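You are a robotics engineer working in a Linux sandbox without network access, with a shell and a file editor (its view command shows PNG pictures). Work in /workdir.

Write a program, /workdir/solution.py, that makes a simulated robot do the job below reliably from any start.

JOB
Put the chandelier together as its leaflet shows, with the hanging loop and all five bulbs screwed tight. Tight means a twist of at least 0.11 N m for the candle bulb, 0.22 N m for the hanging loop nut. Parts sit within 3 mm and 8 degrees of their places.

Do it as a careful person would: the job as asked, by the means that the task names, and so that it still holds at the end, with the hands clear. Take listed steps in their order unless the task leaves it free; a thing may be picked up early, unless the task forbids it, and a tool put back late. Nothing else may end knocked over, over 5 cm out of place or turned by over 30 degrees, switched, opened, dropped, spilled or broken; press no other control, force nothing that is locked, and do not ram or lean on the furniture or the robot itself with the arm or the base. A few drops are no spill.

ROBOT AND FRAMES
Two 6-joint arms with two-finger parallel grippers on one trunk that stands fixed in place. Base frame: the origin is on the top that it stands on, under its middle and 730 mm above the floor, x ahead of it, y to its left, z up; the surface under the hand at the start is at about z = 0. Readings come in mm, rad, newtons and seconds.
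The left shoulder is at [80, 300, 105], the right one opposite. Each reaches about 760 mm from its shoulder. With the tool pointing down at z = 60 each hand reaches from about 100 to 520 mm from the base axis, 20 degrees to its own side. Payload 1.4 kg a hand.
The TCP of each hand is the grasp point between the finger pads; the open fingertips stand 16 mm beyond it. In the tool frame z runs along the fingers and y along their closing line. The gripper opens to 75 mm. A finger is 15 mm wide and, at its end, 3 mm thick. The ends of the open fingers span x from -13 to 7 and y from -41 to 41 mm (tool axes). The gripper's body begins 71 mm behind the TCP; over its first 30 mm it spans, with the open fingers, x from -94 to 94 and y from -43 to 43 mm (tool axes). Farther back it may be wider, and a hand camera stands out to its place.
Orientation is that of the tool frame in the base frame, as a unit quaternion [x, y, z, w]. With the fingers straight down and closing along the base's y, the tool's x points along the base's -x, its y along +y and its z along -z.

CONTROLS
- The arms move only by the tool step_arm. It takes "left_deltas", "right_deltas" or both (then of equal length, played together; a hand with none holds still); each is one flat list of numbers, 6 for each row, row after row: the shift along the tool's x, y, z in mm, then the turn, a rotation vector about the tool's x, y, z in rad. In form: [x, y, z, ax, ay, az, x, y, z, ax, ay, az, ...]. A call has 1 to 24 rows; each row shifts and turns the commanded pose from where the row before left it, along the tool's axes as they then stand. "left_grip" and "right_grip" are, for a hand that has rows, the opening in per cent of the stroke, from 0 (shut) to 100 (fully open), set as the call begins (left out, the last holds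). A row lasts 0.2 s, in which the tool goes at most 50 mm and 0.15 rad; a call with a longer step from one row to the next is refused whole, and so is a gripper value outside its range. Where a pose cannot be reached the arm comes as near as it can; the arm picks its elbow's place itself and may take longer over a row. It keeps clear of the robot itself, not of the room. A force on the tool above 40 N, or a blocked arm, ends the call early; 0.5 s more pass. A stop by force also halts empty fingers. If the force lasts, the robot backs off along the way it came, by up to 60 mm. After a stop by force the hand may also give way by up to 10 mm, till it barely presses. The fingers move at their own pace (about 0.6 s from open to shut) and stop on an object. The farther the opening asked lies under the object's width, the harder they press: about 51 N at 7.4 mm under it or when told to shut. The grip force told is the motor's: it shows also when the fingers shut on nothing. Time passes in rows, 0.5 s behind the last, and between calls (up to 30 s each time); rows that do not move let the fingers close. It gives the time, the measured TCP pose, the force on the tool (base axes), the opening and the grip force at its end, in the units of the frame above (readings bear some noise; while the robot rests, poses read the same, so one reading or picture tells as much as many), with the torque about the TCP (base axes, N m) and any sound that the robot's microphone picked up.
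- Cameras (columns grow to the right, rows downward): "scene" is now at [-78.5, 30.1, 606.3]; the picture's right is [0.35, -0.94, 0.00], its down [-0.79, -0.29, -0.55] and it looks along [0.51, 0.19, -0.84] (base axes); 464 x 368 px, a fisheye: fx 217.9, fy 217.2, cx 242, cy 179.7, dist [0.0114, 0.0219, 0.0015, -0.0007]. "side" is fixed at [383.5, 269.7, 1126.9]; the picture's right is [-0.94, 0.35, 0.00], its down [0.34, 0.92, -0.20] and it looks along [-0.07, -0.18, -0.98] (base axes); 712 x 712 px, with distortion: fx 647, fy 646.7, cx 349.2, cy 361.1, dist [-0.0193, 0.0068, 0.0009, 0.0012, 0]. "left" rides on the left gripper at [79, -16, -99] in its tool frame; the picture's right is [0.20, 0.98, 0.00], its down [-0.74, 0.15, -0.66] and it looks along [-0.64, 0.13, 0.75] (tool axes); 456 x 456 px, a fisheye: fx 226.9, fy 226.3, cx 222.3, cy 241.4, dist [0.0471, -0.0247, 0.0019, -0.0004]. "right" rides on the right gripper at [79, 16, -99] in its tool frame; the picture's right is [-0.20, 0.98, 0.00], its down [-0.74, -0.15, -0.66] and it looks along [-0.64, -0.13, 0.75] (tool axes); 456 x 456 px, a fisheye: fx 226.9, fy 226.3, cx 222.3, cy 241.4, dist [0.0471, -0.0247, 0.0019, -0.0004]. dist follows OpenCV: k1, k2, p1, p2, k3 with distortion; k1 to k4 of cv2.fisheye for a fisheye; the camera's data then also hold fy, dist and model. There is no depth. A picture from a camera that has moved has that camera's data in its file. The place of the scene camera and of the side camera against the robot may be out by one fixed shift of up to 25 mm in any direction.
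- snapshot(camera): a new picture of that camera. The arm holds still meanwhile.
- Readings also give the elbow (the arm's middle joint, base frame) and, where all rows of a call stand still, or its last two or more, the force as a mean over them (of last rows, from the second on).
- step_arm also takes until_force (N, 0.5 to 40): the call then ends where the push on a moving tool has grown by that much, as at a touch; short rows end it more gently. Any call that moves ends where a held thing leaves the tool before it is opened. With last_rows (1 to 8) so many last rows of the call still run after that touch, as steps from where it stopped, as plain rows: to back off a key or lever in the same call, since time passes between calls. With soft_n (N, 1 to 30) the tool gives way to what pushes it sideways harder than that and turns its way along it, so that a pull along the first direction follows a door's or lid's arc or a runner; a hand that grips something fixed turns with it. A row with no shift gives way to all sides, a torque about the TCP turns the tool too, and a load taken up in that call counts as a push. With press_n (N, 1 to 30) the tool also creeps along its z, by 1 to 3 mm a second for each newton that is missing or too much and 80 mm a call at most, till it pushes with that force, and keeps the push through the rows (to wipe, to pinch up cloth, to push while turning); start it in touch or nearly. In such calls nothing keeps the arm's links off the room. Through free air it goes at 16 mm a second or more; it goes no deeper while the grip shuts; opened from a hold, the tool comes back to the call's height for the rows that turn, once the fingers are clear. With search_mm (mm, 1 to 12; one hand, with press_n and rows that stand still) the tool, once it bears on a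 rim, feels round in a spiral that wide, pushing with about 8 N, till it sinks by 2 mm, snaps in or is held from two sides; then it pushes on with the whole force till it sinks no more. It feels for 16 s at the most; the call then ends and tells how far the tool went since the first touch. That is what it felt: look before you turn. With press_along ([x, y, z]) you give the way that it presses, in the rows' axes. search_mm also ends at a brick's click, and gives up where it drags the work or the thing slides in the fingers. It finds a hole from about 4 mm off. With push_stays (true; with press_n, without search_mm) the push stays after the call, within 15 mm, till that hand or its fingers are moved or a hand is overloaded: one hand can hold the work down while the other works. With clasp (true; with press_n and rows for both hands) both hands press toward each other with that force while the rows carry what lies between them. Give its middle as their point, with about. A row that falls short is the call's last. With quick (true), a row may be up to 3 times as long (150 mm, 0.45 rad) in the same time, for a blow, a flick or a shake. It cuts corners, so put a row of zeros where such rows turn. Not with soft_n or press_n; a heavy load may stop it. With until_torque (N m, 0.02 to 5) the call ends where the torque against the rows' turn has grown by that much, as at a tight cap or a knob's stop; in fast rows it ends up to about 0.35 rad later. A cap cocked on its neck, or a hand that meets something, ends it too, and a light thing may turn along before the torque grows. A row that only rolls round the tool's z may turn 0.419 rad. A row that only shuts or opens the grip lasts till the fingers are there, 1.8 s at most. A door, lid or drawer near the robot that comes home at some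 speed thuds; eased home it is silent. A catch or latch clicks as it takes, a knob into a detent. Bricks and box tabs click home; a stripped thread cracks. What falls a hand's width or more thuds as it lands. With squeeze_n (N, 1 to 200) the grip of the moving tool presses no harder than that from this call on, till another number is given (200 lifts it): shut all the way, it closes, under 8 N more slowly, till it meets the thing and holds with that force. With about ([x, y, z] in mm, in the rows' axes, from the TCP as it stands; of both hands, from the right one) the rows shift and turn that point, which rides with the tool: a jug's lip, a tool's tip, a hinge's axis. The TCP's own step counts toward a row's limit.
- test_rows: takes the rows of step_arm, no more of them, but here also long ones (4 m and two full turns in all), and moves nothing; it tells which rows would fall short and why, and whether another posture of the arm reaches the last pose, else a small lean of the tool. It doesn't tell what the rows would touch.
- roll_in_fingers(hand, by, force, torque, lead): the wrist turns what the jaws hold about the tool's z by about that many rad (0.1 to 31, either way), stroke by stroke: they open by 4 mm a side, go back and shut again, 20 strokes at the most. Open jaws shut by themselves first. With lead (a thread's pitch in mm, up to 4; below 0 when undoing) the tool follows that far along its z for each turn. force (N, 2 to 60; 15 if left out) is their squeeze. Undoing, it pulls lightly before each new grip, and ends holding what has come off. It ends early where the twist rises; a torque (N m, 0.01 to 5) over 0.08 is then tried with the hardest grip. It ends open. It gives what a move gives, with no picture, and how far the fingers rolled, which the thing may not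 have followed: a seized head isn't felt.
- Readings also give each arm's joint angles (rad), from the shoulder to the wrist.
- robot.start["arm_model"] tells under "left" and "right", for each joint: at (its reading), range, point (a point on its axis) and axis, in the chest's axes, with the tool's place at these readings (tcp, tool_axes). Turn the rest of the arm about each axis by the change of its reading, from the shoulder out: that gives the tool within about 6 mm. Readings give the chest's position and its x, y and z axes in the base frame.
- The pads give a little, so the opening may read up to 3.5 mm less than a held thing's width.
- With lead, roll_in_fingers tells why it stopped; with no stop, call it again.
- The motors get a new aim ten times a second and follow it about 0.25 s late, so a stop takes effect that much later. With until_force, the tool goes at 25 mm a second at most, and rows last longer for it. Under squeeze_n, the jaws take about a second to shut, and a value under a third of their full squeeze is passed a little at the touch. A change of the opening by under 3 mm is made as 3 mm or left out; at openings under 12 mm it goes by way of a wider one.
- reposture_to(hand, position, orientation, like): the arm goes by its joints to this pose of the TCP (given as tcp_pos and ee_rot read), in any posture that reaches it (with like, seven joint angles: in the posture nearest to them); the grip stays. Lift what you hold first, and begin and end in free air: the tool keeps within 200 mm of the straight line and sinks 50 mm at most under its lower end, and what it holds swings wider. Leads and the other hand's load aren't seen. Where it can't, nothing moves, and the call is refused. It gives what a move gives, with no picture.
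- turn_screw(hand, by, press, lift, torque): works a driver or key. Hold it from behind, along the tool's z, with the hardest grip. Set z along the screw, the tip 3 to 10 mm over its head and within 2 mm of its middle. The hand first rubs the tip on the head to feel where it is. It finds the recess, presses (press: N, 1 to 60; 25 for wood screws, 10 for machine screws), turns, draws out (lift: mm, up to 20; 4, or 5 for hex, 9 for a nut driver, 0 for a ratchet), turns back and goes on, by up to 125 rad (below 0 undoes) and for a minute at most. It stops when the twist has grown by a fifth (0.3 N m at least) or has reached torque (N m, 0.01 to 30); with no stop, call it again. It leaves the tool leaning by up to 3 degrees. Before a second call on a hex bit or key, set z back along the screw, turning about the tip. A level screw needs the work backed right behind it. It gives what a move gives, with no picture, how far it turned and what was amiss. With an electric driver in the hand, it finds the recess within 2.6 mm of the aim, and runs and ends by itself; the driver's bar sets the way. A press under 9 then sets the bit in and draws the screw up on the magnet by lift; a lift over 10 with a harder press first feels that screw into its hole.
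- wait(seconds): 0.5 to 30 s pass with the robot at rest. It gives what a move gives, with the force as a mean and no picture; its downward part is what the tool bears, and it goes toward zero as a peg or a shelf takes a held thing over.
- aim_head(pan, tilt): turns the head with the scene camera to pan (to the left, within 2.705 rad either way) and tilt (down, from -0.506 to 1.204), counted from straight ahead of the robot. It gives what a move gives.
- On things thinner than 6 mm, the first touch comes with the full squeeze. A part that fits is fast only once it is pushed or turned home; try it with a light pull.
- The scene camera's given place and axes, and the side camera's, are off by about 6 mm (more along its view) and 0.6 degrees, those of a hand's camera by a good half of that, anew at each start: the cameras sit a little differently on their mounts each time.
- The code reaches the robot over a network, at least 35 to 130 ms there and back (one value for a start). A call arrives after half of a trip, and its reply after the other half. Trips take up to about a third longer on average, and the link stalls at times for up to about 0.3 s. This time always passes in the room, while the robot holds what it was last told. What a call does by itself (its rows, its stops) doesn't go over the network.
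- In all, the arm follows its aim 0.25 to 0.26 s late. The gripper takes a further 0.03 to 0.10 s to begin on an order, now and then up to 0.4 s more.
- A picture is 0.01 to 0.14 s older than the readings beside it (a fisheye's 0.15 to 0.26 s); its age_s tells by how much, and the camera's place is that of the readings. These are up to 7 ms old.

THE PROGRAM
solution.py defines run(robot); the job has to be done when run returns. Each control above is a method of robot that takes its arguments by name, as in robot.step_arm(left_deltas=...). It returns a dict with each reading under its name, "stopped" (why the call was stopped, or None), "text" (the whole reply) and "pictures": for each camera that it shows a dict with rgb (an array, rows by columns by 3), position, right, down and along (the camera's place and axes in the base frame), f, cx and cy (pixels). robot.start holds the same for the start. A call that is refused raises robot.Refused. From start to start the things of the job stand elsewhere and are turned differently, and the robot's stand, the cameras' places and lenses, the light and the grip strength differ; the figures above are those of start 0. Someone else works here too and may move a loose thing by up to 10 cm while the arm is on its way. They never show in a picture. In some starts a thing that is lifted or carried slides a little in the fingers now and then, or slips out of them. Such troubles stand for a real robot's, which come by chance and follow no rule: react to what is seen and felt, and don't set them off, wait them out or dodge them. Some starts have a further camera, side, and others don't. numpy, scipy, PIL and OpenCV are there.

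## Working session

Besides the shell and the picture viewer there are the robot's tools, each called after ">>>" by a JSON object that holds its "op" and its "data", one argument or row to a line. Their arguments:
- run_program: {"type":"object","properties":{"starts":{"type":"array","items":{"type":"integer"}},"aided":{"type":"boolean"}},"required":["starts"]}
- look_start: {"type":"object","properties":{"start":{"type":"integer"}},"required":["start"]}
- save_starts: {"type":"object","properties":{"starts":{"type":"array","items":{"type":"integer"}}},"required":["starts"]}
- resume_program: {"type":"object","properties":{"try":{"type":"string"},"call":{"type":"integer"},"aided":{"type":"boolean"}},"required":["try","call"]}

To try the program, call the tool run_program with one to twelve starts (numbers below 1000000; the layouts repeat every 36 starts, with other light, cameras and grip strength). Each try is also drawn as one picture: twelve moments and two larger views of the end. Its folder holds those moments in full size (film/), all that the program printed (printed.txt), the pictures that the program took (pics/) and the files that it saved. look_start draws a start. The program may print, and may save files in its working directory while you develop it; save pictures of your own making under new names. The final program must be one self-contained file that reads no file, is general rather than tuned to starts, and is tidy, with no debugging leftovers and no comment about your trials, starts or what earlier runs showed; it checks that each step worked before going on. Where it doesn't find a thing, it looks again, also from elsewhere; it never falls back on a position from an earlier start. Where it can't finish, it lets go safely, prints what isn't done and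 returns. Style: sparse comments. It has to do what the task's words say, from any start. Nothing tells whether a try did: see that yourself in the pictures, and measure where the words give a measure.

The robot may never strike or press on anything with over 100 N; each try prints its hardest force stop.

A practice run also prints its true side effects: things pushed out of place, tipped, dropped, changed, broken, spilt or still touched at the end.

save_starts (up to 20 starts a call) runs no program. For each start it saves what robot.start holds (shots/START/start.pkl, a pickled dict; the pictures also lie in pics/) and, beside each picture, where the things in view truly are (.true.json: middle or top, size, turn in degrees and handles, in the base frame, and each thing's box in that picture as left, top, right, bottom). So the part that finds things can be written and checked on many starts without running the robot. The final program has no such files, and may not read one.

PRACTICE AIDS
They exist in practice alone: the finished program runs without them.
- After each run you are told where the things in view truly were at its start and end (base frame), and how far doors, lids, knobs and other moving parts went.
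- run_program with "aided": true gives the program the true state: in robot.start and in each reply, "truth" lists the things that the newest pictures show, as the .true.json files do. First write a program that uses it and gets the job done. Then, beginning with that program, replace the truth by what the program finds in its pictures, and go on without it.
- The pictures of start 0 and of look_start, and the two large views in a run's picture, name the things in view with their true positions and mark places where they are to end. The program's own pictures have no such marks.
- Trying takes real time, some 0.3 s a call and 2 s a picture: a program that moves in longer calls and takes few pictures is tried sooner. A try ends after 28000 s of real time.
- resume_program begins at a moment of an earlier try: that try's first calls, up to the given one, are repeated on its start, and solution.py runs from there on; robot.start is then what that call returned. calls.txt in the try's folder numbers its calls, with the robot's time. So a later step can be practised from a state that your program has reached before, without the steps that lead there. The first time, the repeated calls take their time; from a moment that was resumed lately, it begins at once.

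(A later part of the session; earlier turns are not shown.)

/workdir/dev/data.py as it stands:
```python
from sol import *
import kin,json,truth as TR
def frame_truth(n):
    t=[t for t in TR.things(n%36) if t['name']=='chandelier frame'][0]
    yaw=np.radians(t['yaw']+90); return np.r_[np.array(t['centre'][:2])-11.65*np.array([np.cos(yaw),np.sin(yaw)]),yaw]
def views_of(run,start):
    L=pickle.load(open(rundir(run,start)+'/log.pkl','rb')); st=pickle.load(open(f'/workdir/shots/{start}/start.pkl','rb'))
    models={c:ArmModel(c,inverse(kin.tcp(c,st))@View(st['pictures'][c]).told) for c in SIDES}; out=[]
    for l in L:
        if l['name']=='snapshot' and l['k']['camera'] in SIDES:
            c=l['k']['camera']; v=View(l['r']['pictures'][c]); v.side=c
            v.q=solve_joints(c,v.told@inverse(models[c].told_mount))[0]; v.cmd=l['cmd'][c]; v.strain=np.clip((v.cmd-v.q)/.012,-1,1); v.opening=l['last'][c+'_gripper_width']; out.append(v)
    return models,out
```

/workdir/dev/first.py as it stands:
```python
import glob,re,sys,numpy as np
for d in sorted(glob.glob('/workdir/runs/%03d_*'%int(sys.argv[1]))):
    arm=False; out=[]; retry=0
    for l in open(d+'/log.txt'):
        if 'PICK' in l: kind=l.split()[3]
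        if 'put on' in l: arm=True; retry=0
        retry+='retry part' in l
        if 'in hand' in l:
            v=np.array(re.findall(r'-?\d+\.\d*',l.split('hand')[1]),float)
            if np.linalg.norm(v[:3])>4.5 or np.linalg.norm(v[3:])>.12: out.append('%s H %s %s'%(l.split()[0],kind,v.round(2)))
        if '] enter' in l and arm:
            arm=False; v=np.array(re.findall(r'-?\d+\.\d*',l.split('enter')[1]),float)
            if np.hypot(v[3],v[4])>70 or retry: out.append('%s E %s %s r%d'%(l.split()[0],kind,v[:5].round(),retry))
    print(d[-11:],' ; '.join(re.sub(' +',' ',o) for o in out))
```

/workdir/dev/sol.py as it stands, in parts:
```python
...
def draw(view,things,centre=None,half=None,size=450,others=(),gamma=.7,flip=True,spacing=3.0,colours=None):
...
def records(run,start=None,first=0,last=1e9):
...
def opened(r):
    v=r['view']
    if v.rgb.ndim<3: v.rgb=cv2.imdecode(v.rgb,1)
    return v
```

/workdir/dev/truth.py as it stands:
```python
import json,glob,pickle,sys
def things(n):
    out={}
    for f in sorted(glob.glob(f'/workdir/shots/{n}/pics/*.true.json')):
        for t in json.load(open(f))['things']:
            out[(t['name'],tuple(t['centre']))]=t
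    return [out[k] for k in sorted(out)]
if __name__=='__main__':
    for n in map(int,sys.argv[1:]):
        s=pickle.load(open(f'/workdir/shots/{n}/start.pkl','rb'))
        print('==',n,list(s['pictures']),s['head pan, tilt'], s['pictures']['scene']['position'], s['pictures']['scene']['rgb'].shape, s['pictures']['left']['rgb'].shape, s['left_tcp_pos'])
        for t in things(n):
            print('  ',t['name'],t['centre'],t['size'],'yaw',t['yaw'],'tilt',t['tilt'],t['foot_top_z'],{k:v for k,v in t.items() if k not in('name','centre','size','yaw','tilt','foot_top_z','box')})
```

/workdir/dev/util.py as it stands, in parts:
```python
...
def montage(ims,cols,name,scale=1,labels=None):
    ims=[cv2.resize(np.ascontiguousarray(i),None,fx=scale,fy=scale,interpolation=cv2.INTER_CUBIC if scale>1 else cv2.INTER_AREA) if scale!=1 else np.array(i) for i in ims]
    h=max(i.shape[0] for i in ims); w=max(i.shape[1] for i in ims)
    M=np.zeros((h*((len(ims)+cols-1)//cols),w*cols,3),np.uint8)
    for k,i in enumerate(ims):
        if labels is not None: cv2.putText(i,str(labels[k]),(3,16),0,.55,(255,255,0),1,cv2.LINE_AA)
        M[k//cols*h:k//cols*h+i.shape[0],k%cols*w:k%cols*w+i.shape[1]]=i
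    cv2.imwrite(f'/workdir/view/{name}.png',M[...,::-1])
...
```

>>> {"op": "run_program", "data": {
  "starts": [29,37,38,39,40,41,42,43,44,45,46,47]
}}

```text
start 29: the program ran to its end; ended at 434 s after 192 calls; force stops 0; side effects: none; picture: runs/024_start29/film.png
truly, at the start (base frame, mm): chandelier frame middle [384.0, 15.0, 115.0], turned -178.0 degrees; brass drip cup middle [487.0, 402.0, 27.0], turned -88.0 degrees; candle sleeve middle [313.0, 213.0, 40.0], turned -75.0 degrees; brass drip cup middle [490.0, 317.0, 27.0], turned -88.0 degrees; candle sleeve middle [231.0, 214.0, 40.0], turned -70.0 degrees; brass drip cup middle [492.0, 232.0, 27.0], turned -88.0 degrees; candle sleeve middle [274.0, 365.0, 40.0], turned 2.0 degrees; brass drip cup middle [402.0, 399.0, 27.0], turned -88.0 degrees; candle sleeve middle [448.0, 175.0, 40.0], turned -54.0 degrees; brass drip cup middle [405.0, 314.0, 27.0], turned -88.0 degrees; candle sleeve middle [274.0, 422.0, 40.0], turned 72.0 degrees; brass column foot middle [568.0, -415.0, 14.0], turned -154.0 degrees; wooden column vase middle [201.0, -392.0, 25.0], turned -66.0 degrees; green column ball middle [407.0, -281.0, 29.0], turned -91.0 degrees; brass column neck middle [271.0, -462.0, 8.0], turned 173.0 degrees; candle bulb middle [531.0, -153.0, 29.0], turned 90.0 degrees
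truly, at the end (base frame, mm): chandelier frame middle [384.0, 15.0, 115.0], turned -178.0 degrees; brass drip cup middle [487.0, 402.0, 27.0], turned -88.0 degrees; candle sleeve middle [313.0, 213.0, 40.0], turned -75.0 degrees; brass drip cup middle [490.0, 317.0, 27.0], turned -88.0 degrees; candle sleeve middle [231.0, 214.0, 40.0], turned -70.0 degrees; brass drip cup middle [492.0, 232.0, 27.0], turned -88.0 degrees; candle sleeve middle [274.0, 365.0, 40.0], turned 2.0 degrees; brass drip cup middle [402.0, 399.0, 27.0], turned -88.0 degrees; candle sleeve middle [448.0, 175.0, 40.0], turned -54.0 degrees; brass drip cup middle [405.0, 314.0, 27.0], turned -88.0 degrees; candle sleeve middle [274.0, 422.0, 40.0], turned 72.0 degrees; brass column foot middle [627.0, -303.0, 8.0], turned -15.0 degrees; wooden column vase middle [201.0, -392.0, 25.0], turned -66.0 degrees; green column ball middle [407.0, -281.0, 29.0], turned -91.0 degrees; brass column neck middle [271.0, -462.0, 8.0], turned 173.0 degrees; candle bulb middle [531.0, -153.0, 29.0], turned 90.0 degrees
foot: stopped in row 7 (right hand): the held thing left the tool; the commanded pose is now the measured one
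foot: no way to grip it and put it on
foot: no way to grip it and put it on
[191 414s] FAILED 0 foot

start 37: the program ran to its end; ended at 716 s after 327 calls; force stops 0; side effects: none; picture: runs/024_start37/film.png
truly, at the start (base frame, mm): chandelier frame middle [347.0, 140.0, 115.0], turned -90.0 degrees; brass drip cup middle [435.0, 515.0, 27.0], turned -90.0 degrees; candle sleeve middle [463.0, 574.0, 28.0], turned 56.0 degrees; brass drip cup middle [435.0, 430.0, 27.0], turned -90.0 degrees; candle sleeve middle [236.0, 315.0, 40.0], turned 76.0 degrees; brass drip cup middle [435.0, 345.0, 27.0], turned -90.0 degrees; candle sleeve middle [99.0, 461.0, 12.0], turned -86.0 degrees; brass drip cup middle [350.0, 515.0, 27.0], turned -90.0 degrees; candle sleeve middle [375.0, 325.0, 40.0], turned -35.0 degrees; brass drip cup middle [350.0, 430.0, 27.0], turned -90.0 degrees; candle sleeve middle [158.0, 365.0, 40.0], turned -104.0 degrees; brass column foot middle [413.0, -290.0, 17.0], turned 7.0 degrees; wooden column vase middle [92.0, -38.0, 18.0], turned -73.0 degrees; green column ball middle [257.0, -63.0, 29.0], turned -62.0 degrees; brass column neck middle [223.0, -125.0, 20.0], turned -54.0 degrees; candle bulb middle [70.0, -147.0, 17.0], turned -7.0 degrees
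truly, at the end (base frame, mm): chandelier frame middle [347.0, 140.0, 115.0], turned -90.0 degrees; brass drip cup middle [435.0, 515.0, 27.0], turned -90.0 degrees; candle sleeve middle [463.0, 574.0, 28.0], turned 56.0 degrees; brass drip cup middle [435.0, 430.0, 27.0], turned -90.0 degrees; candle sleeve middle [236.0, 315.0, 40.0], turned 76.0 degrees; brass drip cup middle [435.0, 345.0, 27.0], turned -90.0 degrees; candle sleeve middle [99.0, 461.0, 12.0], turned -86.0 degrees; brass drip cup middle [350.0, 515.0, 27.0], turned -90.0 degrees; candle sleeve middle [375.0, 325.0, 40.0], turned -35.0 degrees; brass drip cup middle [350.0, 430.0, 27.0], turned -90.0 degrees; candle sleeve middle [158.0, 365.0, 40.0], turned -104.0 degrees; brass column foot middle [335.0, 141.0, 95.0], turned 126.0 degrees; wooden column vase middle [336.0, 140.0, 128.0], turned 155.0 degrees; green column ball middle [335.0, 140.0, 170.0], turned -26.0 degrees; brass column neck middle [335.0, 140.0, 195.0], turned -2.0 degrees; candle bulb middle [70.0, -147.0, 17.0], turned -7.0 degrees

start 38: the program ran to its end; ended at 1124 s after 496 calls; force stops 0; side effects: none; picture: runs/024_start38/film.png
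truly, at the start (base frame, mm): chandelier frame middle [397.0, 90.0, 115.0], turned -90.0 degrees; brass drip cup middle [485.0, 465.0, 27.0], turned -90.0 degrees; candle sleeve middle [234.0, 545.0, 12.0], turned -9.0 degrees; brass drip cup middle [485.0, 380.0, 27.0], turned -90.0 degrees; candle sleeve middle [266.0, 467.0, 40.0], turned 64.0 degrees; brass drip cup middle [485.0, 295.0, 27.0], turned -90.0 degrees; candle sleeve middle [387.0, 248.0, 40.0], turned 10.0 degrees; brass drip cup middle [400.0, 465.0, 27.0], turned -90.0 degrees; candle sleeve middle [292.0, 550.0, 12.0], turned 1.0 degrees; brass drip cup middle [400.0, 380.0, 27.0], turned -90.0 degrees; candle sleeve middle [318.0, 298.0, 40.0], turned 121.0 degrees; brass column foot middle [147.0, -231.0, 8.0], turned -128.0 degrees; wooden column vase middle [256.0, -101.0, 37.0], turned 176.0 degrees; green column ball middle [590.0, -307.0, 18.0], turned -140.0 degrees; brass column neck middle [413.0, -354.0, 8.0], turned 156.0 degrees; candle bulb middle [397.0, -89.0, 29.0], turned 88.0 degrees
truly, at the end (base frame, mm): chandelier frame middle [397.0, 90.0, 115.0], turned -90.0 degrees; brass drip cup middle [485.0, 465.0, 27.0], turned -90.0 degrees; candle sleeve middle [234.0, 545.0, 12.0], turned -9.0 degrees; brass drip cup middle [485.0, 380.0, 27.0], turned -90.0 degrees; candle sleeve middle [266.0, 467.0, 40.0], turned 64.0 degrees; brass drip cup middle [485.0, 295.0, 27.0], turned -90.0 degrees; candle sleeve middle [387.0, 248.0, 40.0], turned 10.0 degrees; brass drip cup middle [400.0, 465.0, 27.0], turned -90.0 degrees; candle sleeve middle [292.0, 550.0, 12.0], turned 1.0 degrees; brass drip cup middle [400.0, 380.0, 27.0], turned -90.0 degrees; candle sleeve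 middle [318.0, 298.0, 40.0], turned 121.0 degrees; brass column foot middle [385.0, 90.0, 95.0], turned -44.0 degrees; wooden column vase middle [385.0, 90.0, 128.0], turned -150.0 degrees; green column ball middle [385.0, 89.0, 170.0], turned -163.0 degrees; brass column neck middle [385.0, 90.0, 195.0], turned 162.0 degrees; candle bulb middle [397.0, -89.0, 29.0], turned 88.0 degrees
foot: the arm fell short
foot: the arm fell short
loop: stopped in row 6 (right hand): the held thing left the tool; the commanded pose is now the measured one
loop: no way to grip it and put it on
loop: no way to grip it and put it on
[495 1103s] FAILED 4 loop

start 39: the program ran to its end; ended at 640 s after 314 calls; force stops 0; side effects: none; picture: runs/024_start39/film.png
truly, at the start (base frame, mm): chandelier frame middle [394.0, 93.0, 115.0], turned -91.0 degrees; brass drip cup middle [486.0, 467.0, 27.0], turned -91.0 degrees; candle sleeve middle [411.0, 562.0, 12.0], turned 179.0 degrees; brass drip cup middle [485.0, 382.0, 27.0], turned -91.0 degrees; candle sleeve middle [294.0, 252.0, 40.0], turned 1.0 degrees; brass drip cup middle [484.0, 297.0, 27.0], turned -91.0 degrees; candle sleeve middle [298.0, 316.0, 40.0], turned -177.0 degrees; brass drip cup middle [401.0, 468.0, 27.0], turned -91.0 degrees; candle sleeve middle [199.0, 105.0, 40.0], turned -76.0 degrees; brass drip cup middle [400.0, 383.0, 27.0], turned -91.0 degrees; candle sleeve middle [384.0, 291.0, 40.0], turned 81.0 degrees; brass column foot middle [271.0, -336.0, 17.0], turned -82.0 degrees; wooden column vase middle [343.0, -252.0, 37.0], turned 30.0 degrees; green column ball middle [383.0, -77.0, 29.0], turned -98.0 degrees; brass column neck middle [165.0, -159.0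, 8.0], turned 116.0 degrees; candle bulb middle [567.0, -206.0, 16.0], turned 57.0 degrees
truly, at the end (base frame, mm): chandelier frame middle [394.0, 93.0, 115.0], turned -91.0 degrees; brass drip cup middle [486.0, 467.0, 27.0], turned -91.0 degrees; candle sleeve middle [411.0, 562.0, 12.0], turned 179.0 degrees; brass drip cup middle [485.0, 382.0, 27.0], turned -91.0 degrees; candle sleeve middle [294.0, 252.0, 40.0], turned 1.0 degrees; brass drip cup middle [484.0, 297.0, 27.0], turned -91.0 degrees; candle sleeve middle [298.0, 316.0, 40.0], turned -177.0 degrees; brass drip cup middle [401.0, 468.0, 27.0], turned -91.0 degrees; candle sleeve middle [199.0, 105.0, 40.0], turned -76.0 degrees; brass drip cup middle [400.0, 383.0, 27.0], turned -91.0 degrees; candle sleeve middle [384.0, 291.0, 40.0], turned 81.0 degrees; brass column foot middle [382.0, 93.0, 95.0], turned 61.0 degrees; wooden column vase middle [382.0, 93.0, 128.0], turned 29.0 degrees; green column ball middle [382.0, 93.0, 170.0], turned -71.0 degrees; brass column neck middle [381.0, 93.0, 195.0], turned -114.0 degrees; candle bulb middle [567.0, -206.0, 16.0], turned 57.0 degrees

start 40: the program ran to its end; ended at 559 s after 281 calls; force stops 0; side effects: none; picture: runs/024_start40/film.png
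truly, at the start (base frame, mm): chandelier frame middle [373.0, 67.0, 115.0], turned 89.0 degrees; brass drip cup middle [487.0, 479.0, 27.0], turned -88.0 degrees; candle sleeve middle [580.0, 357.0, 12.0], turned -85.0 degrees; brass drip cup middle [489.0, 394.0, 27.0], turned -88.0 degrees; candle sleeve middle [387.0, 286.0, 40.0], turned 95.0 degrees; brass drip cup middle [492.0, 309.0, 27.0], turned -88.0 degrees; candle sleeve middle [284.0, 509.0, 40.0], turned -81.0 degrees; brass drip cup middle [402.0, 476.0, 27.0], turned -88.0 degrees; candle sleeve middle [209.0, 341.0, 40.0], turned -149.0 degrees; brass drip cup middle [404.0, 392.0, 27.0], turned -88.0 degrees; candle sleeve middle [230.0, 504.0, 40.0], turned 26.0 degrees; brass column foot middle [343.0, -115.0, 20.0], turned -88.0 degrees; wooden column vase middle [224.0, -250.0, 37.0], turned -178.0 degrees; green column ball middle [345.0, -361.0, 18.0], turned 33.0 degrees; brass column neck middle [470.0, -279.0, 20.0], turned -128.0 degrees; candle bulb middle [150.0, -146.0, 17.0], turned 12.0 degrees
truly, at the end (base frame, mm): chandelier frame middle [373.0, 67.0, 115.0], turned 89.0 degrees; brass drip cup middle [487.0, 479.0, 27.0], turned -88.0 degrees; candle sleeve middle [580.0, 357.0, 12.0], turned -85.0 degrees; brass drip cup middle [489.0, 394.0, 27.0], turned -88.0 degrees; candle sleeve middle [387.0, 286.0, 40.0], turned 95.0 degrees; brass drip cup middle [492.0, 309.0, 27.0], turned -88.0 degrees; candle sleeve middle [284.0, 509.0, 40.0], turned -81.0 degrees; brass drip cup middle [402.0, 476.0, 27.0], turned -88.0 degrees; candle sleeve middle [209.0, 341.0, 40.0], turned -149.0 degrees; brass drip cup middle [404.0, 392.0, 27.0], turned -88.0 degrees; candle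 sleeve middle [230.0, 504.0, 40.0], turned 26.0 degrees; brass column foot middle [385.0, 67.0, 95.0], turned -67.0 degrees; wooden column vase middle [385.0, 68.0, 128.0], turned 155.0 degrees; green column ball middle [386.0, 67.0, 170.0], turned -156.0 degrees; brass column neck middle [385.0, 66.0, 195.0], turned -84.0 degrees; candle bulb middle [150.0, -146.0, 17.0], turned 12.0 degrees

start 41: the program ran to its end; ended at 573 s after 288 calls; force stops 0; side effects: none; picture: runs/024_start41/film.png
truly, at the start (base frame, mm): chandelier frame middle [397.0, 105.0, 115.0], turned -91.0 degrees; brass drip cup middle [494.0, 478.0, 27.0], turned -91.0 degrees; candle sleeve middle [235.0, 299.0, 40.0], turned -44.0 degrees; brass drip cup middle [492.0, 393.0, 27.0], turned -91.0 degrees; candle sleeve middle [208.0, 432.0, 40.0], turned -94.0 degrees; brass drip cup middle [490.0, 308.0, 27.0], turned -91.0 degrees; candle sleeve middle [216.0, 176.0, 40.0], turned -36.0 degrees; brass drip cup middle [409.0, 480.0, 27.0], turned -91.0 degrees; candle sleeve middle [272.0, 492.0, 40.0], turned -106.0 degrees; brass drip cup middle [407.0, 395.0, 27.0], turned -91.0 degrees; candle sleeve middle [185.0, 248.0, 28.0], turned 169.0 degrees; brass column foot middle [193.0, -217.0, 20.0], turned 155.0 degrees; wooden column vase middle [294.0, -215.0, 37.0], turned 168.0 degrees; green column ball middle [554.0, -191.0, 17.0], turned -63.0 degrees; brass column neck middle [279.0, -123.0, 20.0], turned -72.0 degrees; candle bulb middle [430.0, -351.0, 16.0], turned -43.0 degrees
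truly, at the end (base frame, mm): chandelier frame middle [397.0, 105.0, 115.0], turned -91.0 degrees; brass drip cup middle [494.0, 478.0, 27.0], turned -91.0 degrees; candle sleeve middle [235.0, 299.0, 40.0], turned -44.0 degrees; brass drip cup middle [492.0, 393.0, 27.0], turned -91.0 degrees; candle sleeve middle [208.0, 432.0, 40.0], turned -94.0 degrees; brass drip cup middle [490.0, 308.0, 27.0], turned -91.0 degrees; candle sleeve middle [216.0, 176.0, 40.0], turned -36.0 degrees; brass drip cup middle [409.0, 480.0, 27.0], turned -91.0 degrees; candle sleeve middle [272.0, 492.0, 40.0], turned -106.0 degrees; brass drip cup middle [407.0, 395.0, 27.0], turned -91.0 degrees; candle sleeve middle [185.0, 248.0, 28.0], turned 169.0 degrees; brass column foot middle [386.0, 105.0, 95.0], turned -164.0 degrees; wooden column vase middle [386.0, 106.0, 128.0], turned 150.0 degrees; green column ball middle [386.0, 106.0, 170.0], turned 29.0 degrees; brass column neck middle [386.0, 105.0, 195.0], turned 38.0 degrees; candle bulb middle [430.0, -351.0, 16.0], turned -43.0 degrees

start 42: the program ran to its end; ended at 749 s after 377 calls; force stops 0; side effects: none; picture: runs/024_start42/film.png
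truly, at the start (base frame, mm): chandelier frame middle [437.0, -14.0, 115.0], turned -91.0 degrees; brass drip cup middle [531.0, 360.0, 27.0], turned -91.0 degrees; candle sleeve middle [227.0, 406.0, 28.0], turned 30.0 degrees; brass drip cup middle [529.0, 275.0, 27.0], turned -91.0 degrees; candle sleeve middle [319.0, 232.0, 40.0], turned -84.0 degrees; brass drip cup middle [528.0, 190.0, 27.0], turned -91.0 degrees; candle sleeve middle [258.0, 203.0, 40.0], turned 11.0 degrees; brass drip cup middle [446.0, 361.0, 27.0], turned -91.0 degrees; candle sleeve middle [245.0, 43.0, 40.0], turned 99.0 degrees; brass drip cup middle [445.0, 276.0, 27.0], turned -91.0 degrees; candle sleeve middle [229.0, 453.0, 12.0], turned 176.0 degrees; brass column foot middle [340.0, -196.0, 20.0], turned 30.0 degrees; wooden column vase middle [152.0, -167.0, 25.0], turned 120.0 degrees; green column ball middle [408.0, -535.0, 18.0], turned 33.0 degrees; brass column neck middle [221.0, -341.0, 15.0], turned 133.0 degrees; candle bulb middle [420.0, -470.0, 17.0], turned -158.0 degrees
truly, at the end (base frame, mm): chandelier frame middle [437.0, -14.0, 115.0], turned -91.0 degrees; brass drip cup middle [531.0, 360.0, 27.0], turned -91.0 degrees; candle sleeve middle [227.0, 406.0, 28.0], turned 30.0 degrees; brass drip cup middle [529.0, 275.0, 27.0], turned -91.0 degrees; candle sleeve middle [319.0, 232.0, 40.0], turned -84.0 degrees; brass drip cup middle [528.0, 190.0, 27.0], turned -91.0 degrees; candle sleeve middle [258.0, 203.0, 40.0], turned 11.0 degrees; brass drip cup middle [446.0, 361.0, 27.0], turned -91.0 degrees; candle sleeve middle [245.0, 43.0, 40.0], turned 99.0 degrees; brass drip cup middle [444.0, 276.0, 27.0], turned -91.0 degrees; candle sleeve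 middle [229.0, 453.0, 12.0], turned 176.0 degrees; brass column foot middle [426.0, -14.0, 95.0], turned 51.0 degrees; wooden column vase middle [425.0, -14.0, 128.0], turned -180.0 degrees; green column ball middle [426.0, -14.0, 170.0], turned 128.0 degrees; brass column neck middle [426.0, -14.0, 195.0], turned 30.0 degrees; candle bulb middle [420.0, -470.0, 17.0], turned -158.0 degrees
ball: out of reach

start 43: the program ran to its end; ended at 792 s after 380 calls; force stops 0; side effects: none; picture: runs/024_start43/film.png
truly, at the start (base frame, mm): chandelier frame middle [397.0, 90.0, 115.0], turned -90.0 degrees; brass drip cup middle [485.0, 465.0, 27.0], turned -90.0 degrees; candle sleeve middle [318.0, 284.0, 40.0], turned -97.0 degrees; brass drip cup middle [485.0, 380.0, 27.0], turned -90.0 degrees; candle sleeve middle [420.0, 248.0, 40.0], turned -18.0 degrees; brass drip cup middle [485.0, 295.0, 27.0], turned -90.0 degrees; candle sleeve middle [430.0, 309.0, 40.0], turned -95.0 degrees; brass drip cup middle [400.0, 465.0, 27.0], turned -90.0 degrees; candle sleeve middle [229.0, 207.0, 40.0], turned 67.0 degrees; brass drip cup middle [400.0, 380.0, 27.0], turned -90.0 degrees; candle sleeve middle [225.0, 274.0, 40.0], turned 168.0 degrees; brass column foot middle [383.0, -90.0, 20.0], turned -150.0 degrees; wooden column vase middle [154.0, -66.0, 25.0], turned 117.0 degrees; green column ball middle [344.0, -362.0, 17.0], turned 4.0 degrees; brass column neck middle [183.0, -236.0, 14.0], turned 3.0 degrees; candle bulb middle [565.0, -209.0, 17.0], turned -41.0 degrees
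truly, at the end (base frame, mm): chandelier frame middle [397.0, 90.0, 115.0], turned -90.0 degrees; brass drip cup middle [485.0, 465.0, 27.0], turned -90.0 degrees; candle sleeve middle [318.0, 284.0, 40.0], turned -97.0 degrees; brass drip cup middle [485.0, 380.0, 27.0], turned -90.0 degrees; candle sleeve middle [420.0, 248.0, 40.0], turned -18.0 degrees; brass drip cup middle [485.0, 295.0, 27.0], turned -90.0 degrees; candle sleeve middle [430.0, 309.0, 40.0], turned -95.0 degrees; brass drip cup middle [400.0, 465.0, 27.0], turned -90.0 degrees; candle sleeve middle [229.0, 207.0, 40.0], turned 67.0 degrees; brass drip cup middle [400.0, 380.0, 27.0], turned -90.0 degrees; candle sleeve middle [225.0, 274.0, 40.0], turned 168.0 degrees; brass column foot middle [385.0, 90.0, 95.0], turned -153.0 degrees; wooden column vase middle [385.0, 89.0, 128.0], turned -172.0 degrees; green column ball middle [384.0, 90.0, 170.0], turned 6.0 degrees; brass column neck middle [385.0, 89.0, 195.0], turned 127.0 degrees; candle bulb middle [565.0, -209.0, 17.0], turned -41.0 degrees
neck: the arm fell short
neck: the arm fell short

start 44: the program ran to its end; ended at 920 s after 431 calls; force stops 0; side effects: none; picture: runs/024_start44/film.png
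truly, at the start (base frame, mm): chandelier frame middle [421.0, -114.0, 115.0], turned -92.0 degrees; brass drip cup middle [502.0, 262.0, 27.0], turned -92.0 degrees; candle sleeve middle [304.0, 278.0, 40.0], turned 148.0 degrees; brass drip cup middle [499.0, 177.0, 27.0], turned -92.0 degrees; candle sleeve middle [329.0, 47.0, 40.0], turned -180.0 degrees; brass drip cup middle [496.0, 92.0, 27.0], turned -92.0 degrees; candle sleeve middle [261.0, -146.0, 40.0], turned 97.0 degrees; brass drip cup middle [417.0, 265.0, 27.0], turned -92.0 degrees; candle sleeve middle [165.0, 141.0, 12.0], turned 91.0 degrees; brass drip cup middle [414.0, 180.0, 27.0], turned -92.0 degrees; candle sleeve middle [397.0, 106.0, 40.0], turned -161.0 degrees; brass column foot middle [213.0, -267.0, 20.0], turned -143.0 degrees; wooden column vase middle [132.0, -494.0, 18.0], turned -52.0 degrees; green column ball middle [377.0, -353.0, 29.0], turned 171.0 degrees; brass column neck middle [315.0, -365.0, 20.0], turned -21.0 degrees; candle bulb middle [273.0, -453.0, 29.0], turned -58.0 degrees
truly, at the end (base frame, mm): chandelier frame middle [421.0, -114.0, 115.0], turned -92.0 degrees; brass drip cup middle [502.0, 262.0, 27.0], turned -92.0 degrees; candle sleeve middle [304.0, 278.0, 40.0], turned 148.0 degrees; brass drip cup middle [499.0, 177.0, 27.0], turned -92.0 degrees; candle sleeve middle [329.0, 47.0, 40.0], turned -180.0 degrees; brass drip cup middle [496.0, 92.0, 27.0], turned -92.0 degrees; candle sleeve middle [261.0, -146.0, 40.0], turned 97.0 degrees; brass drip cup middle [417.0, 265.0, 27.0], turned -92.0 degrees; candle sleeve middle [165.0, 141.0, 12.0], turned 91.0 degrees; brass drip cup middle [414.0, 180.0, 27.0], turned -92.0 degrees;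 candle sleeve middle [397.0, 106.0, 40.0], turned -161.0 degrees; brass column foot middle [409.0, -113.0, 95.0], turned -126.0 degrees; wooden column vase middle [410.0, -114.0, 128.0], turned 2.0 degrees; green column ball middle [409.0, -113.0, 170.0], turned -146.0 degrees; brass column neck middle [410.0, -113.0, 195.0], turned 9.0 degrees; candle bulb middle [273.0, -453.0, 29.0], turned -58.0 degrees
foot: the grip missed
foot: the arm fell short

start 45: the program ran to its end; ended at 651 s after 366 calls; force stops 0; side effects: none; picture: runs/024_start45/film.png
truly, at the start (base frame, mm): chandelier frame middle [397.0, 90.0, 115.0], turned -90.0 degrees; brass drip cup middle [485.0, 465.0, 27.0], turned -90.0 degrees; candle sleeve middle [548.0, 417.0, 28.0], turned 31.0 degrees; brass drip cup middle [485.0, 380.0, 27.0], turned -90.0 degrees; candle sleeve middle [171.0, 531.0, 12.0], turned 49.0 degrees; brass drip cup middle [485.0, 295.0, 27.0], turned -90.0 degrees; candle sleeve middle [298.0, 267.0, 40.0], turned -167.0 degrees; brass drip cup middle [400.0, 465.0, 27.0], turned -90.0 degrees; candle sleeve middle [235.0, 167.0, 40.0], turned -83.0 degrees; brass drip cup middle [400.0, 380.0, 27.0], turned -90.0 degrees; candle sleeve middle [232.0, 405.0, 40.0], turned -100.0 degrees; brass column foot middle [211.0, -70.0, 20.0], turned 0.0 degrees; wooden column vase middle [413.0, -111.0, 37.0], turned -91.0 degrees; green column ball middle [496.0, -358.0, 17.0], turned -119.0 degrees; brass column neck middle [307.0, -343.0, 14.0], turned 158.0 degrees; candle bulb middle [618.0, -78.0, 16.0], turned -168.0 degrees
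truly, at the end (base frame, mm): chandelier frame middle [397.0, 90.0, 115.0], turned -90.0 degrees; brass drip cup middle [485.0, 465.0, 27.0], turned -90.0 degrees; candle sleeve middle [548.0, 417.0, 28.0], turned 31.0 degrees; brass drip cup middle [485.0, 380.0, 27.0], turned -90.0 degrees; candle sleeve middle [171.0, 531.0, 12.0], turned 49.0 degrees; brass drip cup middle [485.0, 295.0, 27.0], turned -90.0 degrees; candle sleeve middle [298.0, 267.0, 40.0], turned -167.0 degrees; brass drip cup middle [400.0, 465.0, 27.0], turned -90.0 degrees; candle sleeve middle [235.0, 167.0, 40.0], turned -82.0 degrees; brass drip cup middle [400.0, 380.0, 27.0], turned -90.0 degrees; candle sleeve middle [232.0, 405.0, 40.0], turned -100.0 degrees; brass column foot middle [385.0, 90.0, 95.0], turned 36.0 degrees; wooden column vase middle [385.0, 90.0, 128.0], turned -96.0 degrees; green column ball middle [385.0, 90.0, 170.0], turned -137.0 degrees; brass column neck middle [385.0, 90.0, 195.0], turned -64.0 degrees; candle bulb middle [618.0, -78.0, 16.0], turned -168.0 degrees

start 46: the program ran to its end; ended at 684 s after 349 calls; force stops 0; side effects: none; picture: runs/024_start46/film.png
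truly, at the start (base frame, mm): chandelier frame middle [389.0, 39.0, 115.0], turned -89.0 degrees; brass drip cup middle [471.0, 415.0, 27.0], turned -89.0 degrees; candle sleeve middle [318.0, 471.0, 28.0], turned 27.0 degrees; brass drip cup middle [473.0, 330.0, 27.0], turned -89.0 degrees; candle sleeve middle [219.0, 40.0, 40.0], turned 67.0 degrees; brass drip cup middle [474.0, 245.0, 27.0], turned -89.0 degrees; candle sleeve middle [564.0, 390.0, 12.0], turned 90.0 degrees; brass drip cup middle [386.0, 414.0, 27.0], turned -89.0 degrees; candle sleeve middle [275.0, 332.0, 40.0], turned 179.0 degrees; brass drip cup middle [388.0, 329.0, 27.0], turned -89.0 degrees; candle sleeve middle [280.0, 277.0, 40.0], turned 65.0 degrees; brass column foot middle [225.0, -383.0, 20.0], turned 162.0 degrees; wooden column vase middle [239.0, -148.0, 37.0], turned -14.0 degrees; green column ball middle [170.0, -283.0, 17.0], turned 154.0 degrees; brass column neck middle [395.0, -362.0, 20.0], turned 45.0 degrees; candle bulb middle [378.0, -153.0, 29.0], turned -65.0 degrees
truly, at the end (base frame, mm): chandelier frame middle [389.0, 39.0, 115.0], turned -89.0 degrees; brass drip cup middle [471.0, 415.0, 27.0], turned -89.0 degrees; candle sleeve middle [318.0, 471.0, 28.0], turned 27.0 degrees; brass drip cup middle [473.0, 330.0, 27.0], turned -89.0 degrees; candle sleeve middle [219.0, 40.0, 40.0], turned 67.0 degrees; brass drip cup middle [474.0, 245.0, 27.0], turned -89.0 degrees; candle sleeve middle [564.0, 390.0, 12.0], turned 90.0 degrees; brass drip cup middle [386.0, 414.0, 27.0], turned -89.0 degrees; candle sleeve middle [275.0, 332.0, 40.0], turned 179.0 degrees; brass drip cup middle [388.0, 329.0, 27.0], turned -89.0 degrees; candle sleeve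 middle [280.0, 277.0, 40.0], turned 65.0 degrees; brass column foot middle [376.0, 39.0, 95.0], turned 171.0 degrees; wooden column vase middle [378.0, 39.0, 128.0], turned -8.0 degrees; green column ball middle [377.0, 38.0, 170.0], turned -125.0 degrees; brass column neck middle [378.0, 39.0, 195.0], turned 123.0 degrees; candle bulb middle [378.0, -153.0, 29.0], turned -65.0 degrees

start 47: the program ran to its end; ended at 811 s after 385 calls; force stops 0; side effects: none; picture: runs/024_start47/film.png
truly, at the start (base frame, mm): chandelier frame middle [317.0, -10.0, 115.0], turned 165.0 degrees; brass drip cup middle [485.0, 365.0, 27.0], turned -90.0 degrees; candle sleeve middle [426.0, 213.0, 40.0], turned 26.0 degrees; brass drip cup middle [485.0, 280.0, 27.0], turned -90.0 degrees; candle sleeve middle [279.0, 192.0, 40.0], turned 21.0 degrees; brass drip cup middle [485.0, 195.0, 27.0], turned -90.0 degrees; candle sleeve middle [155.0, 303.0, 12.0], turned -100.0 degrees; brass drip cup middle [400.0, 365.0, 27.0], turned -90.0 degrees; candle sleeve middle [159.0, 172.0, 12.0], turned 85.0 degrees; brass drip cup middle [400.0, 280.0, 27.0], turned -90.0 degrees; candle sleeve middle [198.0, 253.0, 40.0], turned 150.0 degrees; brass column foot middle [331.0, -335.0, 20.0], turned -151.0 degrees; wooden column vase middle [238.0, -418.0, 37.0], turned 14.0 degrees; green column ball middle [464.0, -461.0, 18.0], turned 7.0 degrees; brass column neck middle [428.0, -233.0, 20.0], turned -99.0 degrees; candle bulb middle [203.0, -198.0, 29.0], turned -180.0 degrees
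truly, at the end (base frame, mm): chandelier frame middle [317.0, -10.0, 115.0], turned 165.0 degrees; brass drip cup middle [485.0, 365.0, 27.0], turned -90.0 degrees; candle sleeve middle [426.0, 213.0, 40.0], turned 26.0 degrees; brass drip cup middle [485.0, 280.0, 27.0], turned -90.0 degrees; candle sleeve middle [279.0, 192.0, 40.0], turned 21.0 degrees; brass drip cup middle [485.0, 195.0, 27.0], turned -90.0 degrees; candle sleeve middle [155.0, 303.0, 12.0], turned -100.0 degrees; brass drip cup middle [400.0, 365.0, 27.0], turned -90.0 degrees; candle sleeve middle [159.0, 172.0, 12.0], turned 85.0 degrees; brass drip cup middle [400.0, 280.0, 27.0], turned -90.0 degrees; candle sleeve middle [198.0, 253.0, 40.0], turned 150.0 degrees; brass column foot middle [320.0, 1.0, 95.0], turned -154.0 degrees; wooden column vase middle [319.0, 1.0, 128.0], turned 32.0 degrees; green column ball middle [320.0, 1.0, 170.0], turned 162.0 degrees; brass column neck middle [320.0, 1.0, 195.0], turned -64.0 degrees; candle bulb middle [203.0, -198.0, 29.0], turned -180.0 degrees
foot: stopped in row 7 (right hand): the held thing left the tool; the commanded pose is now the measured one
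```

```bash
cd /workdir; for s in 29 38 42 43 44 47; do echo == $s; dev/lg 24 $s 50 600 200 | grep -E "PICK|TROUB|TEXT|width|inspect|found" | sed 's/; the commanded pose.*//; s/approached as far as the arm can//' | cut -c1-150; done | awk '/^==/{print;n=0;next}{buf[n++%4]=$0} /TROUB/{for(i=(n>4?n-4:0);i<n;i++)print buf[i%4]; n=0}'; python3 dev/first.py 24; grep found runs/024*/log.txt | cut -c9-
```

```text
== 29
[58 132s] inspect foot 0.72 [-2.41 0.15 -0.31 -0.01 0.06 -0.21] 14.68
[58 132s] PICK foot right 2.25 direct 0 [ 566.36 -412.35 13.26] 52.50
[72 159s] width 52.60 54
[75 164s] TROUBLE stopped in row 7 (right hand): the held thing left the tool
[136 282s] inspect foot 0.78 [ 0.64 -0.99 0.16 0.01 -0.02 -2.47] 179.67
[136 282s] TROUBLE no way to grip it and put it on
[191 414s] inspect foot 1.01 [ 0.19 -0.32 -0.75 0. -0.01 -0.04] 179.59
[191 414s] TROUBLE no way to grip it and put it on
== 38
[59 140s] inspect foot 0.93 [ 0.3 0.77 0.43 0.01 -0.01 1.6 ] 0.37
[59 140s] PICK foot left 4.62 direct 0 [ 149.44 -230.35 8.51] 45.00
[62 167s] TEXT left hand out of reach, : row 8 (row 8: the arm would meet the robot's body; short by 11.0 mm and 0.035 rad)
[62 167s] TROUBLE the arm fell short
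[122 298s] inspect foot 0.90 [ 0.3 0.52 0.11 -0.03 0.03 -2.4 ] 0.62
[122 298s] PICK foot left 4.96 direct 0 [ 149.45 -230.26 8.14] 45.00
[125 332s] TEXT left hand out of reach, : row 9 (row 9: the arm would meet the robot's body; short by 12.0 mm and 0.035 rad)
[125 332s] TROUBLE the arm fell short
[368 805s] inspect loop 0.39 [ 1.13 0.53 -0.35 0.01 0.02 0.01] 106.67
[368 805s] PICK loop right 15.85 relay 3 [ 462.05 -108.84 22.83] -105.00
[383 850s] width 33.00 37.20
[384 852s] TROUBLE stopped in row 6 (right hand): the held thing left the tool
[440 972s] inspect loop 0.43 [-0. 0.38 -0.3 0.01 0. -0.01] 103.61
[440 972s] TROUBLE no way to grip it and put it on
[495 1103s] inspect loop 0.47 [-0.1 -0.12 0.73 -0.01 -0.01 0.01] 103.80
[495 1103s] TROUBLE no way to grip it and put it on
== 42
[143 303s] inspect ball 0.93 [ 26.24 -16.56 1.98 -0.03 0.16 2.25] 89.85
[143 303s] PICK ball right 0.80 direct 0 [ 401.16 -538.17 18.4 ] 90.00
[157 329s] width 35.00 38.40
[157 329s] TROUBLE out of reach
== 43
[197 430s] inspect neck 1.06 [ 0.21 -0.17 -1.13 -0.07 0. 0.14] 27.31
[197 430s] PICK neck left 1.82 direct 0 [ 177.77 -232.25 14.43] 37.50
[202 459s] TEXT left hand out of reach, : row 2 (row 2: the arm would meet the other arm; short by 7.0 mm and 0.035 rad)
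[202 459s] TROUBLE the arm fell short
[204 461s] TEXT left hand out of reach, : row 2 (row 2: the arm would meet the other arm; short by 11.0 mm and 0.035 rad)
[204 461s] TROUBLE the arm fell short
== 44
[50 118s] inspect foot 0.84 [-0.02 -0.28 0.99 -0.02 0.04 0.03] 0.60
[50 118s] PICK foot left 3.49 direct 0 [ 201.28 -266.88 20.28] 52.50
[58 148s] width 48.90 54
[58 148s] TROUBLE the grip missed
[113 262s] inspect foot 1.12 [-0.18 0.12 0.59 0.01 0.03 -1.07] 0.33
[113 262s] PICK foot left 3.47 direct 0 [ 200.09 -267.94 19.95] 52.50
[120 293s] TEXT left hand out of reach, : row 4 (row 4: the arm would meet the robot's body; short by 7.0 mm and 0.0 rad)
[120 293s] TROUBLE the arm fell short
== 47
[106 229s] inspect foot 0.98 [ 0.1 -0.31 -0.05 -0. 0.01 -0.18] 0.33
[106 229s] PICK foot right 4.02 direct 0 [ 337.59 -329.23 19.86] 52.50
[113 248s] width 52.90 54
[114 251s] TROUBLE stopped in row 7 (right hand): the held thing left the tool
024_start29 
024_start37 
024_start38 
024_start39 [82 E foot [ 5. 2. -11. 68. -37.] r0
024_start40 
024_start41 
024_start42 
024_start43 
024_start44 
024_start45 
024_start46 
024_start47 [262 H ball [-1.53 -0.17 4.33 -0. 0.01 -0.01] ; [267 E ball [ -0. -10. -16. -581. 144.] r0 ; [273 E ball [ 2. 11. -22. 606. -48.] r0
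_start29/log.txt:[54 97s] found {}
_start37/log.txt:[61 141s] found {}
_start38/log.txt:[54 102s] found {}
_start39/log.txt:[62 148s] found {}
_start40/log.txt:[58 135s] found {}
_start41/log.txt:[54 98s] found {}
_start42/log.txt:[50 92s] found {}
_start43/log.txt:[68 162s] found {}
_start44/log.txt:[46 85s] found {}
_start45/log.txt:[62 141s] found {}
_start46/log.txt:[63 158s] found {}
_start47/log.txt:[102 214s] found {'sleeve': 4}
```

```bash
cd /workdir; cat > dev/pick.py <<'E'
from rep import *
# pick.py half size run:start:n[:x,y,z] ...   crops with all known things drawn
half=float(sys.argv[1]); size=int(sys.argv[2]); ims=[]; lab=[]
for a in sys.argv[3:]:
    w=a.split(':'); run,start,n=map(int,w[:3]); r=records(run,start,0,n)[-1]
    v=opened(r); p=r['part']; th=[r['frame']]+[p]*bool(p); o=th+r['mounted']+r['loose']
    c=np.array(w[3].split(','),float) if len(w)>3 else p.centre if p else None
    ims.append(draw(v,[t for t in o if t.kind!='frame'],c,half,size=size,others=o,spacing=5)); lab.append('%d %d %s p%.2f'%(start,r['n'],v.side[0],r['sup']['part'][0]))
montage(ims,min(1600//size,len(ims)),'a',labels=lab)
E
dev/lg 24 38 368 385; python3 dev/pick.py 90 400 24:38:366:462,-109,23 24:38:368:462,-109,23 24:38:371 24:38:382 24:38:438:462,-109,23 24:38:440:462,-109,23 24:44:57 24:29:74
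```

```text
[368 805s] inspect loop 0.39 [ 1.13 0.53 -0.35 0.01 0.02 0.01] 106.67
[368 805s] PICK loop right 15.85 relay 3 [ 462.05 -108.84 22.83] -105.00
[371 837s] take 14 [-0.51 0.54 0.38 -0.02 -0.01 -0.01]
[373 840s] take 0 [-0.07 -0.02 -0.33 0.02 0. -0. ]
[375 842s] grasp error [ 0.54 0.79 -3.5 -0.01 -0.01 -0. ]
[377 843s] grasp error [ 0.4 0.64 -3.42 -0.01 -0.01 0. ]
[379 845s] grasp error [ 0.28 0.6 -3.52 -0.02 -0.01 0. ]
[381 847s] grasp error [ 0.32 0.52 -3.45 -0.02 -0.01 0. ]
[383 850s] width 33.00 37.20
[384 852s] STOPPED step_arm stopped in row 6 (right hand): the held thing left the tool; the commanded pose is now the measured on
[384 852s] TROUBLE stopped in row 6 (right hand): the held thing left the tool; the commanded pose is now the measured one
```

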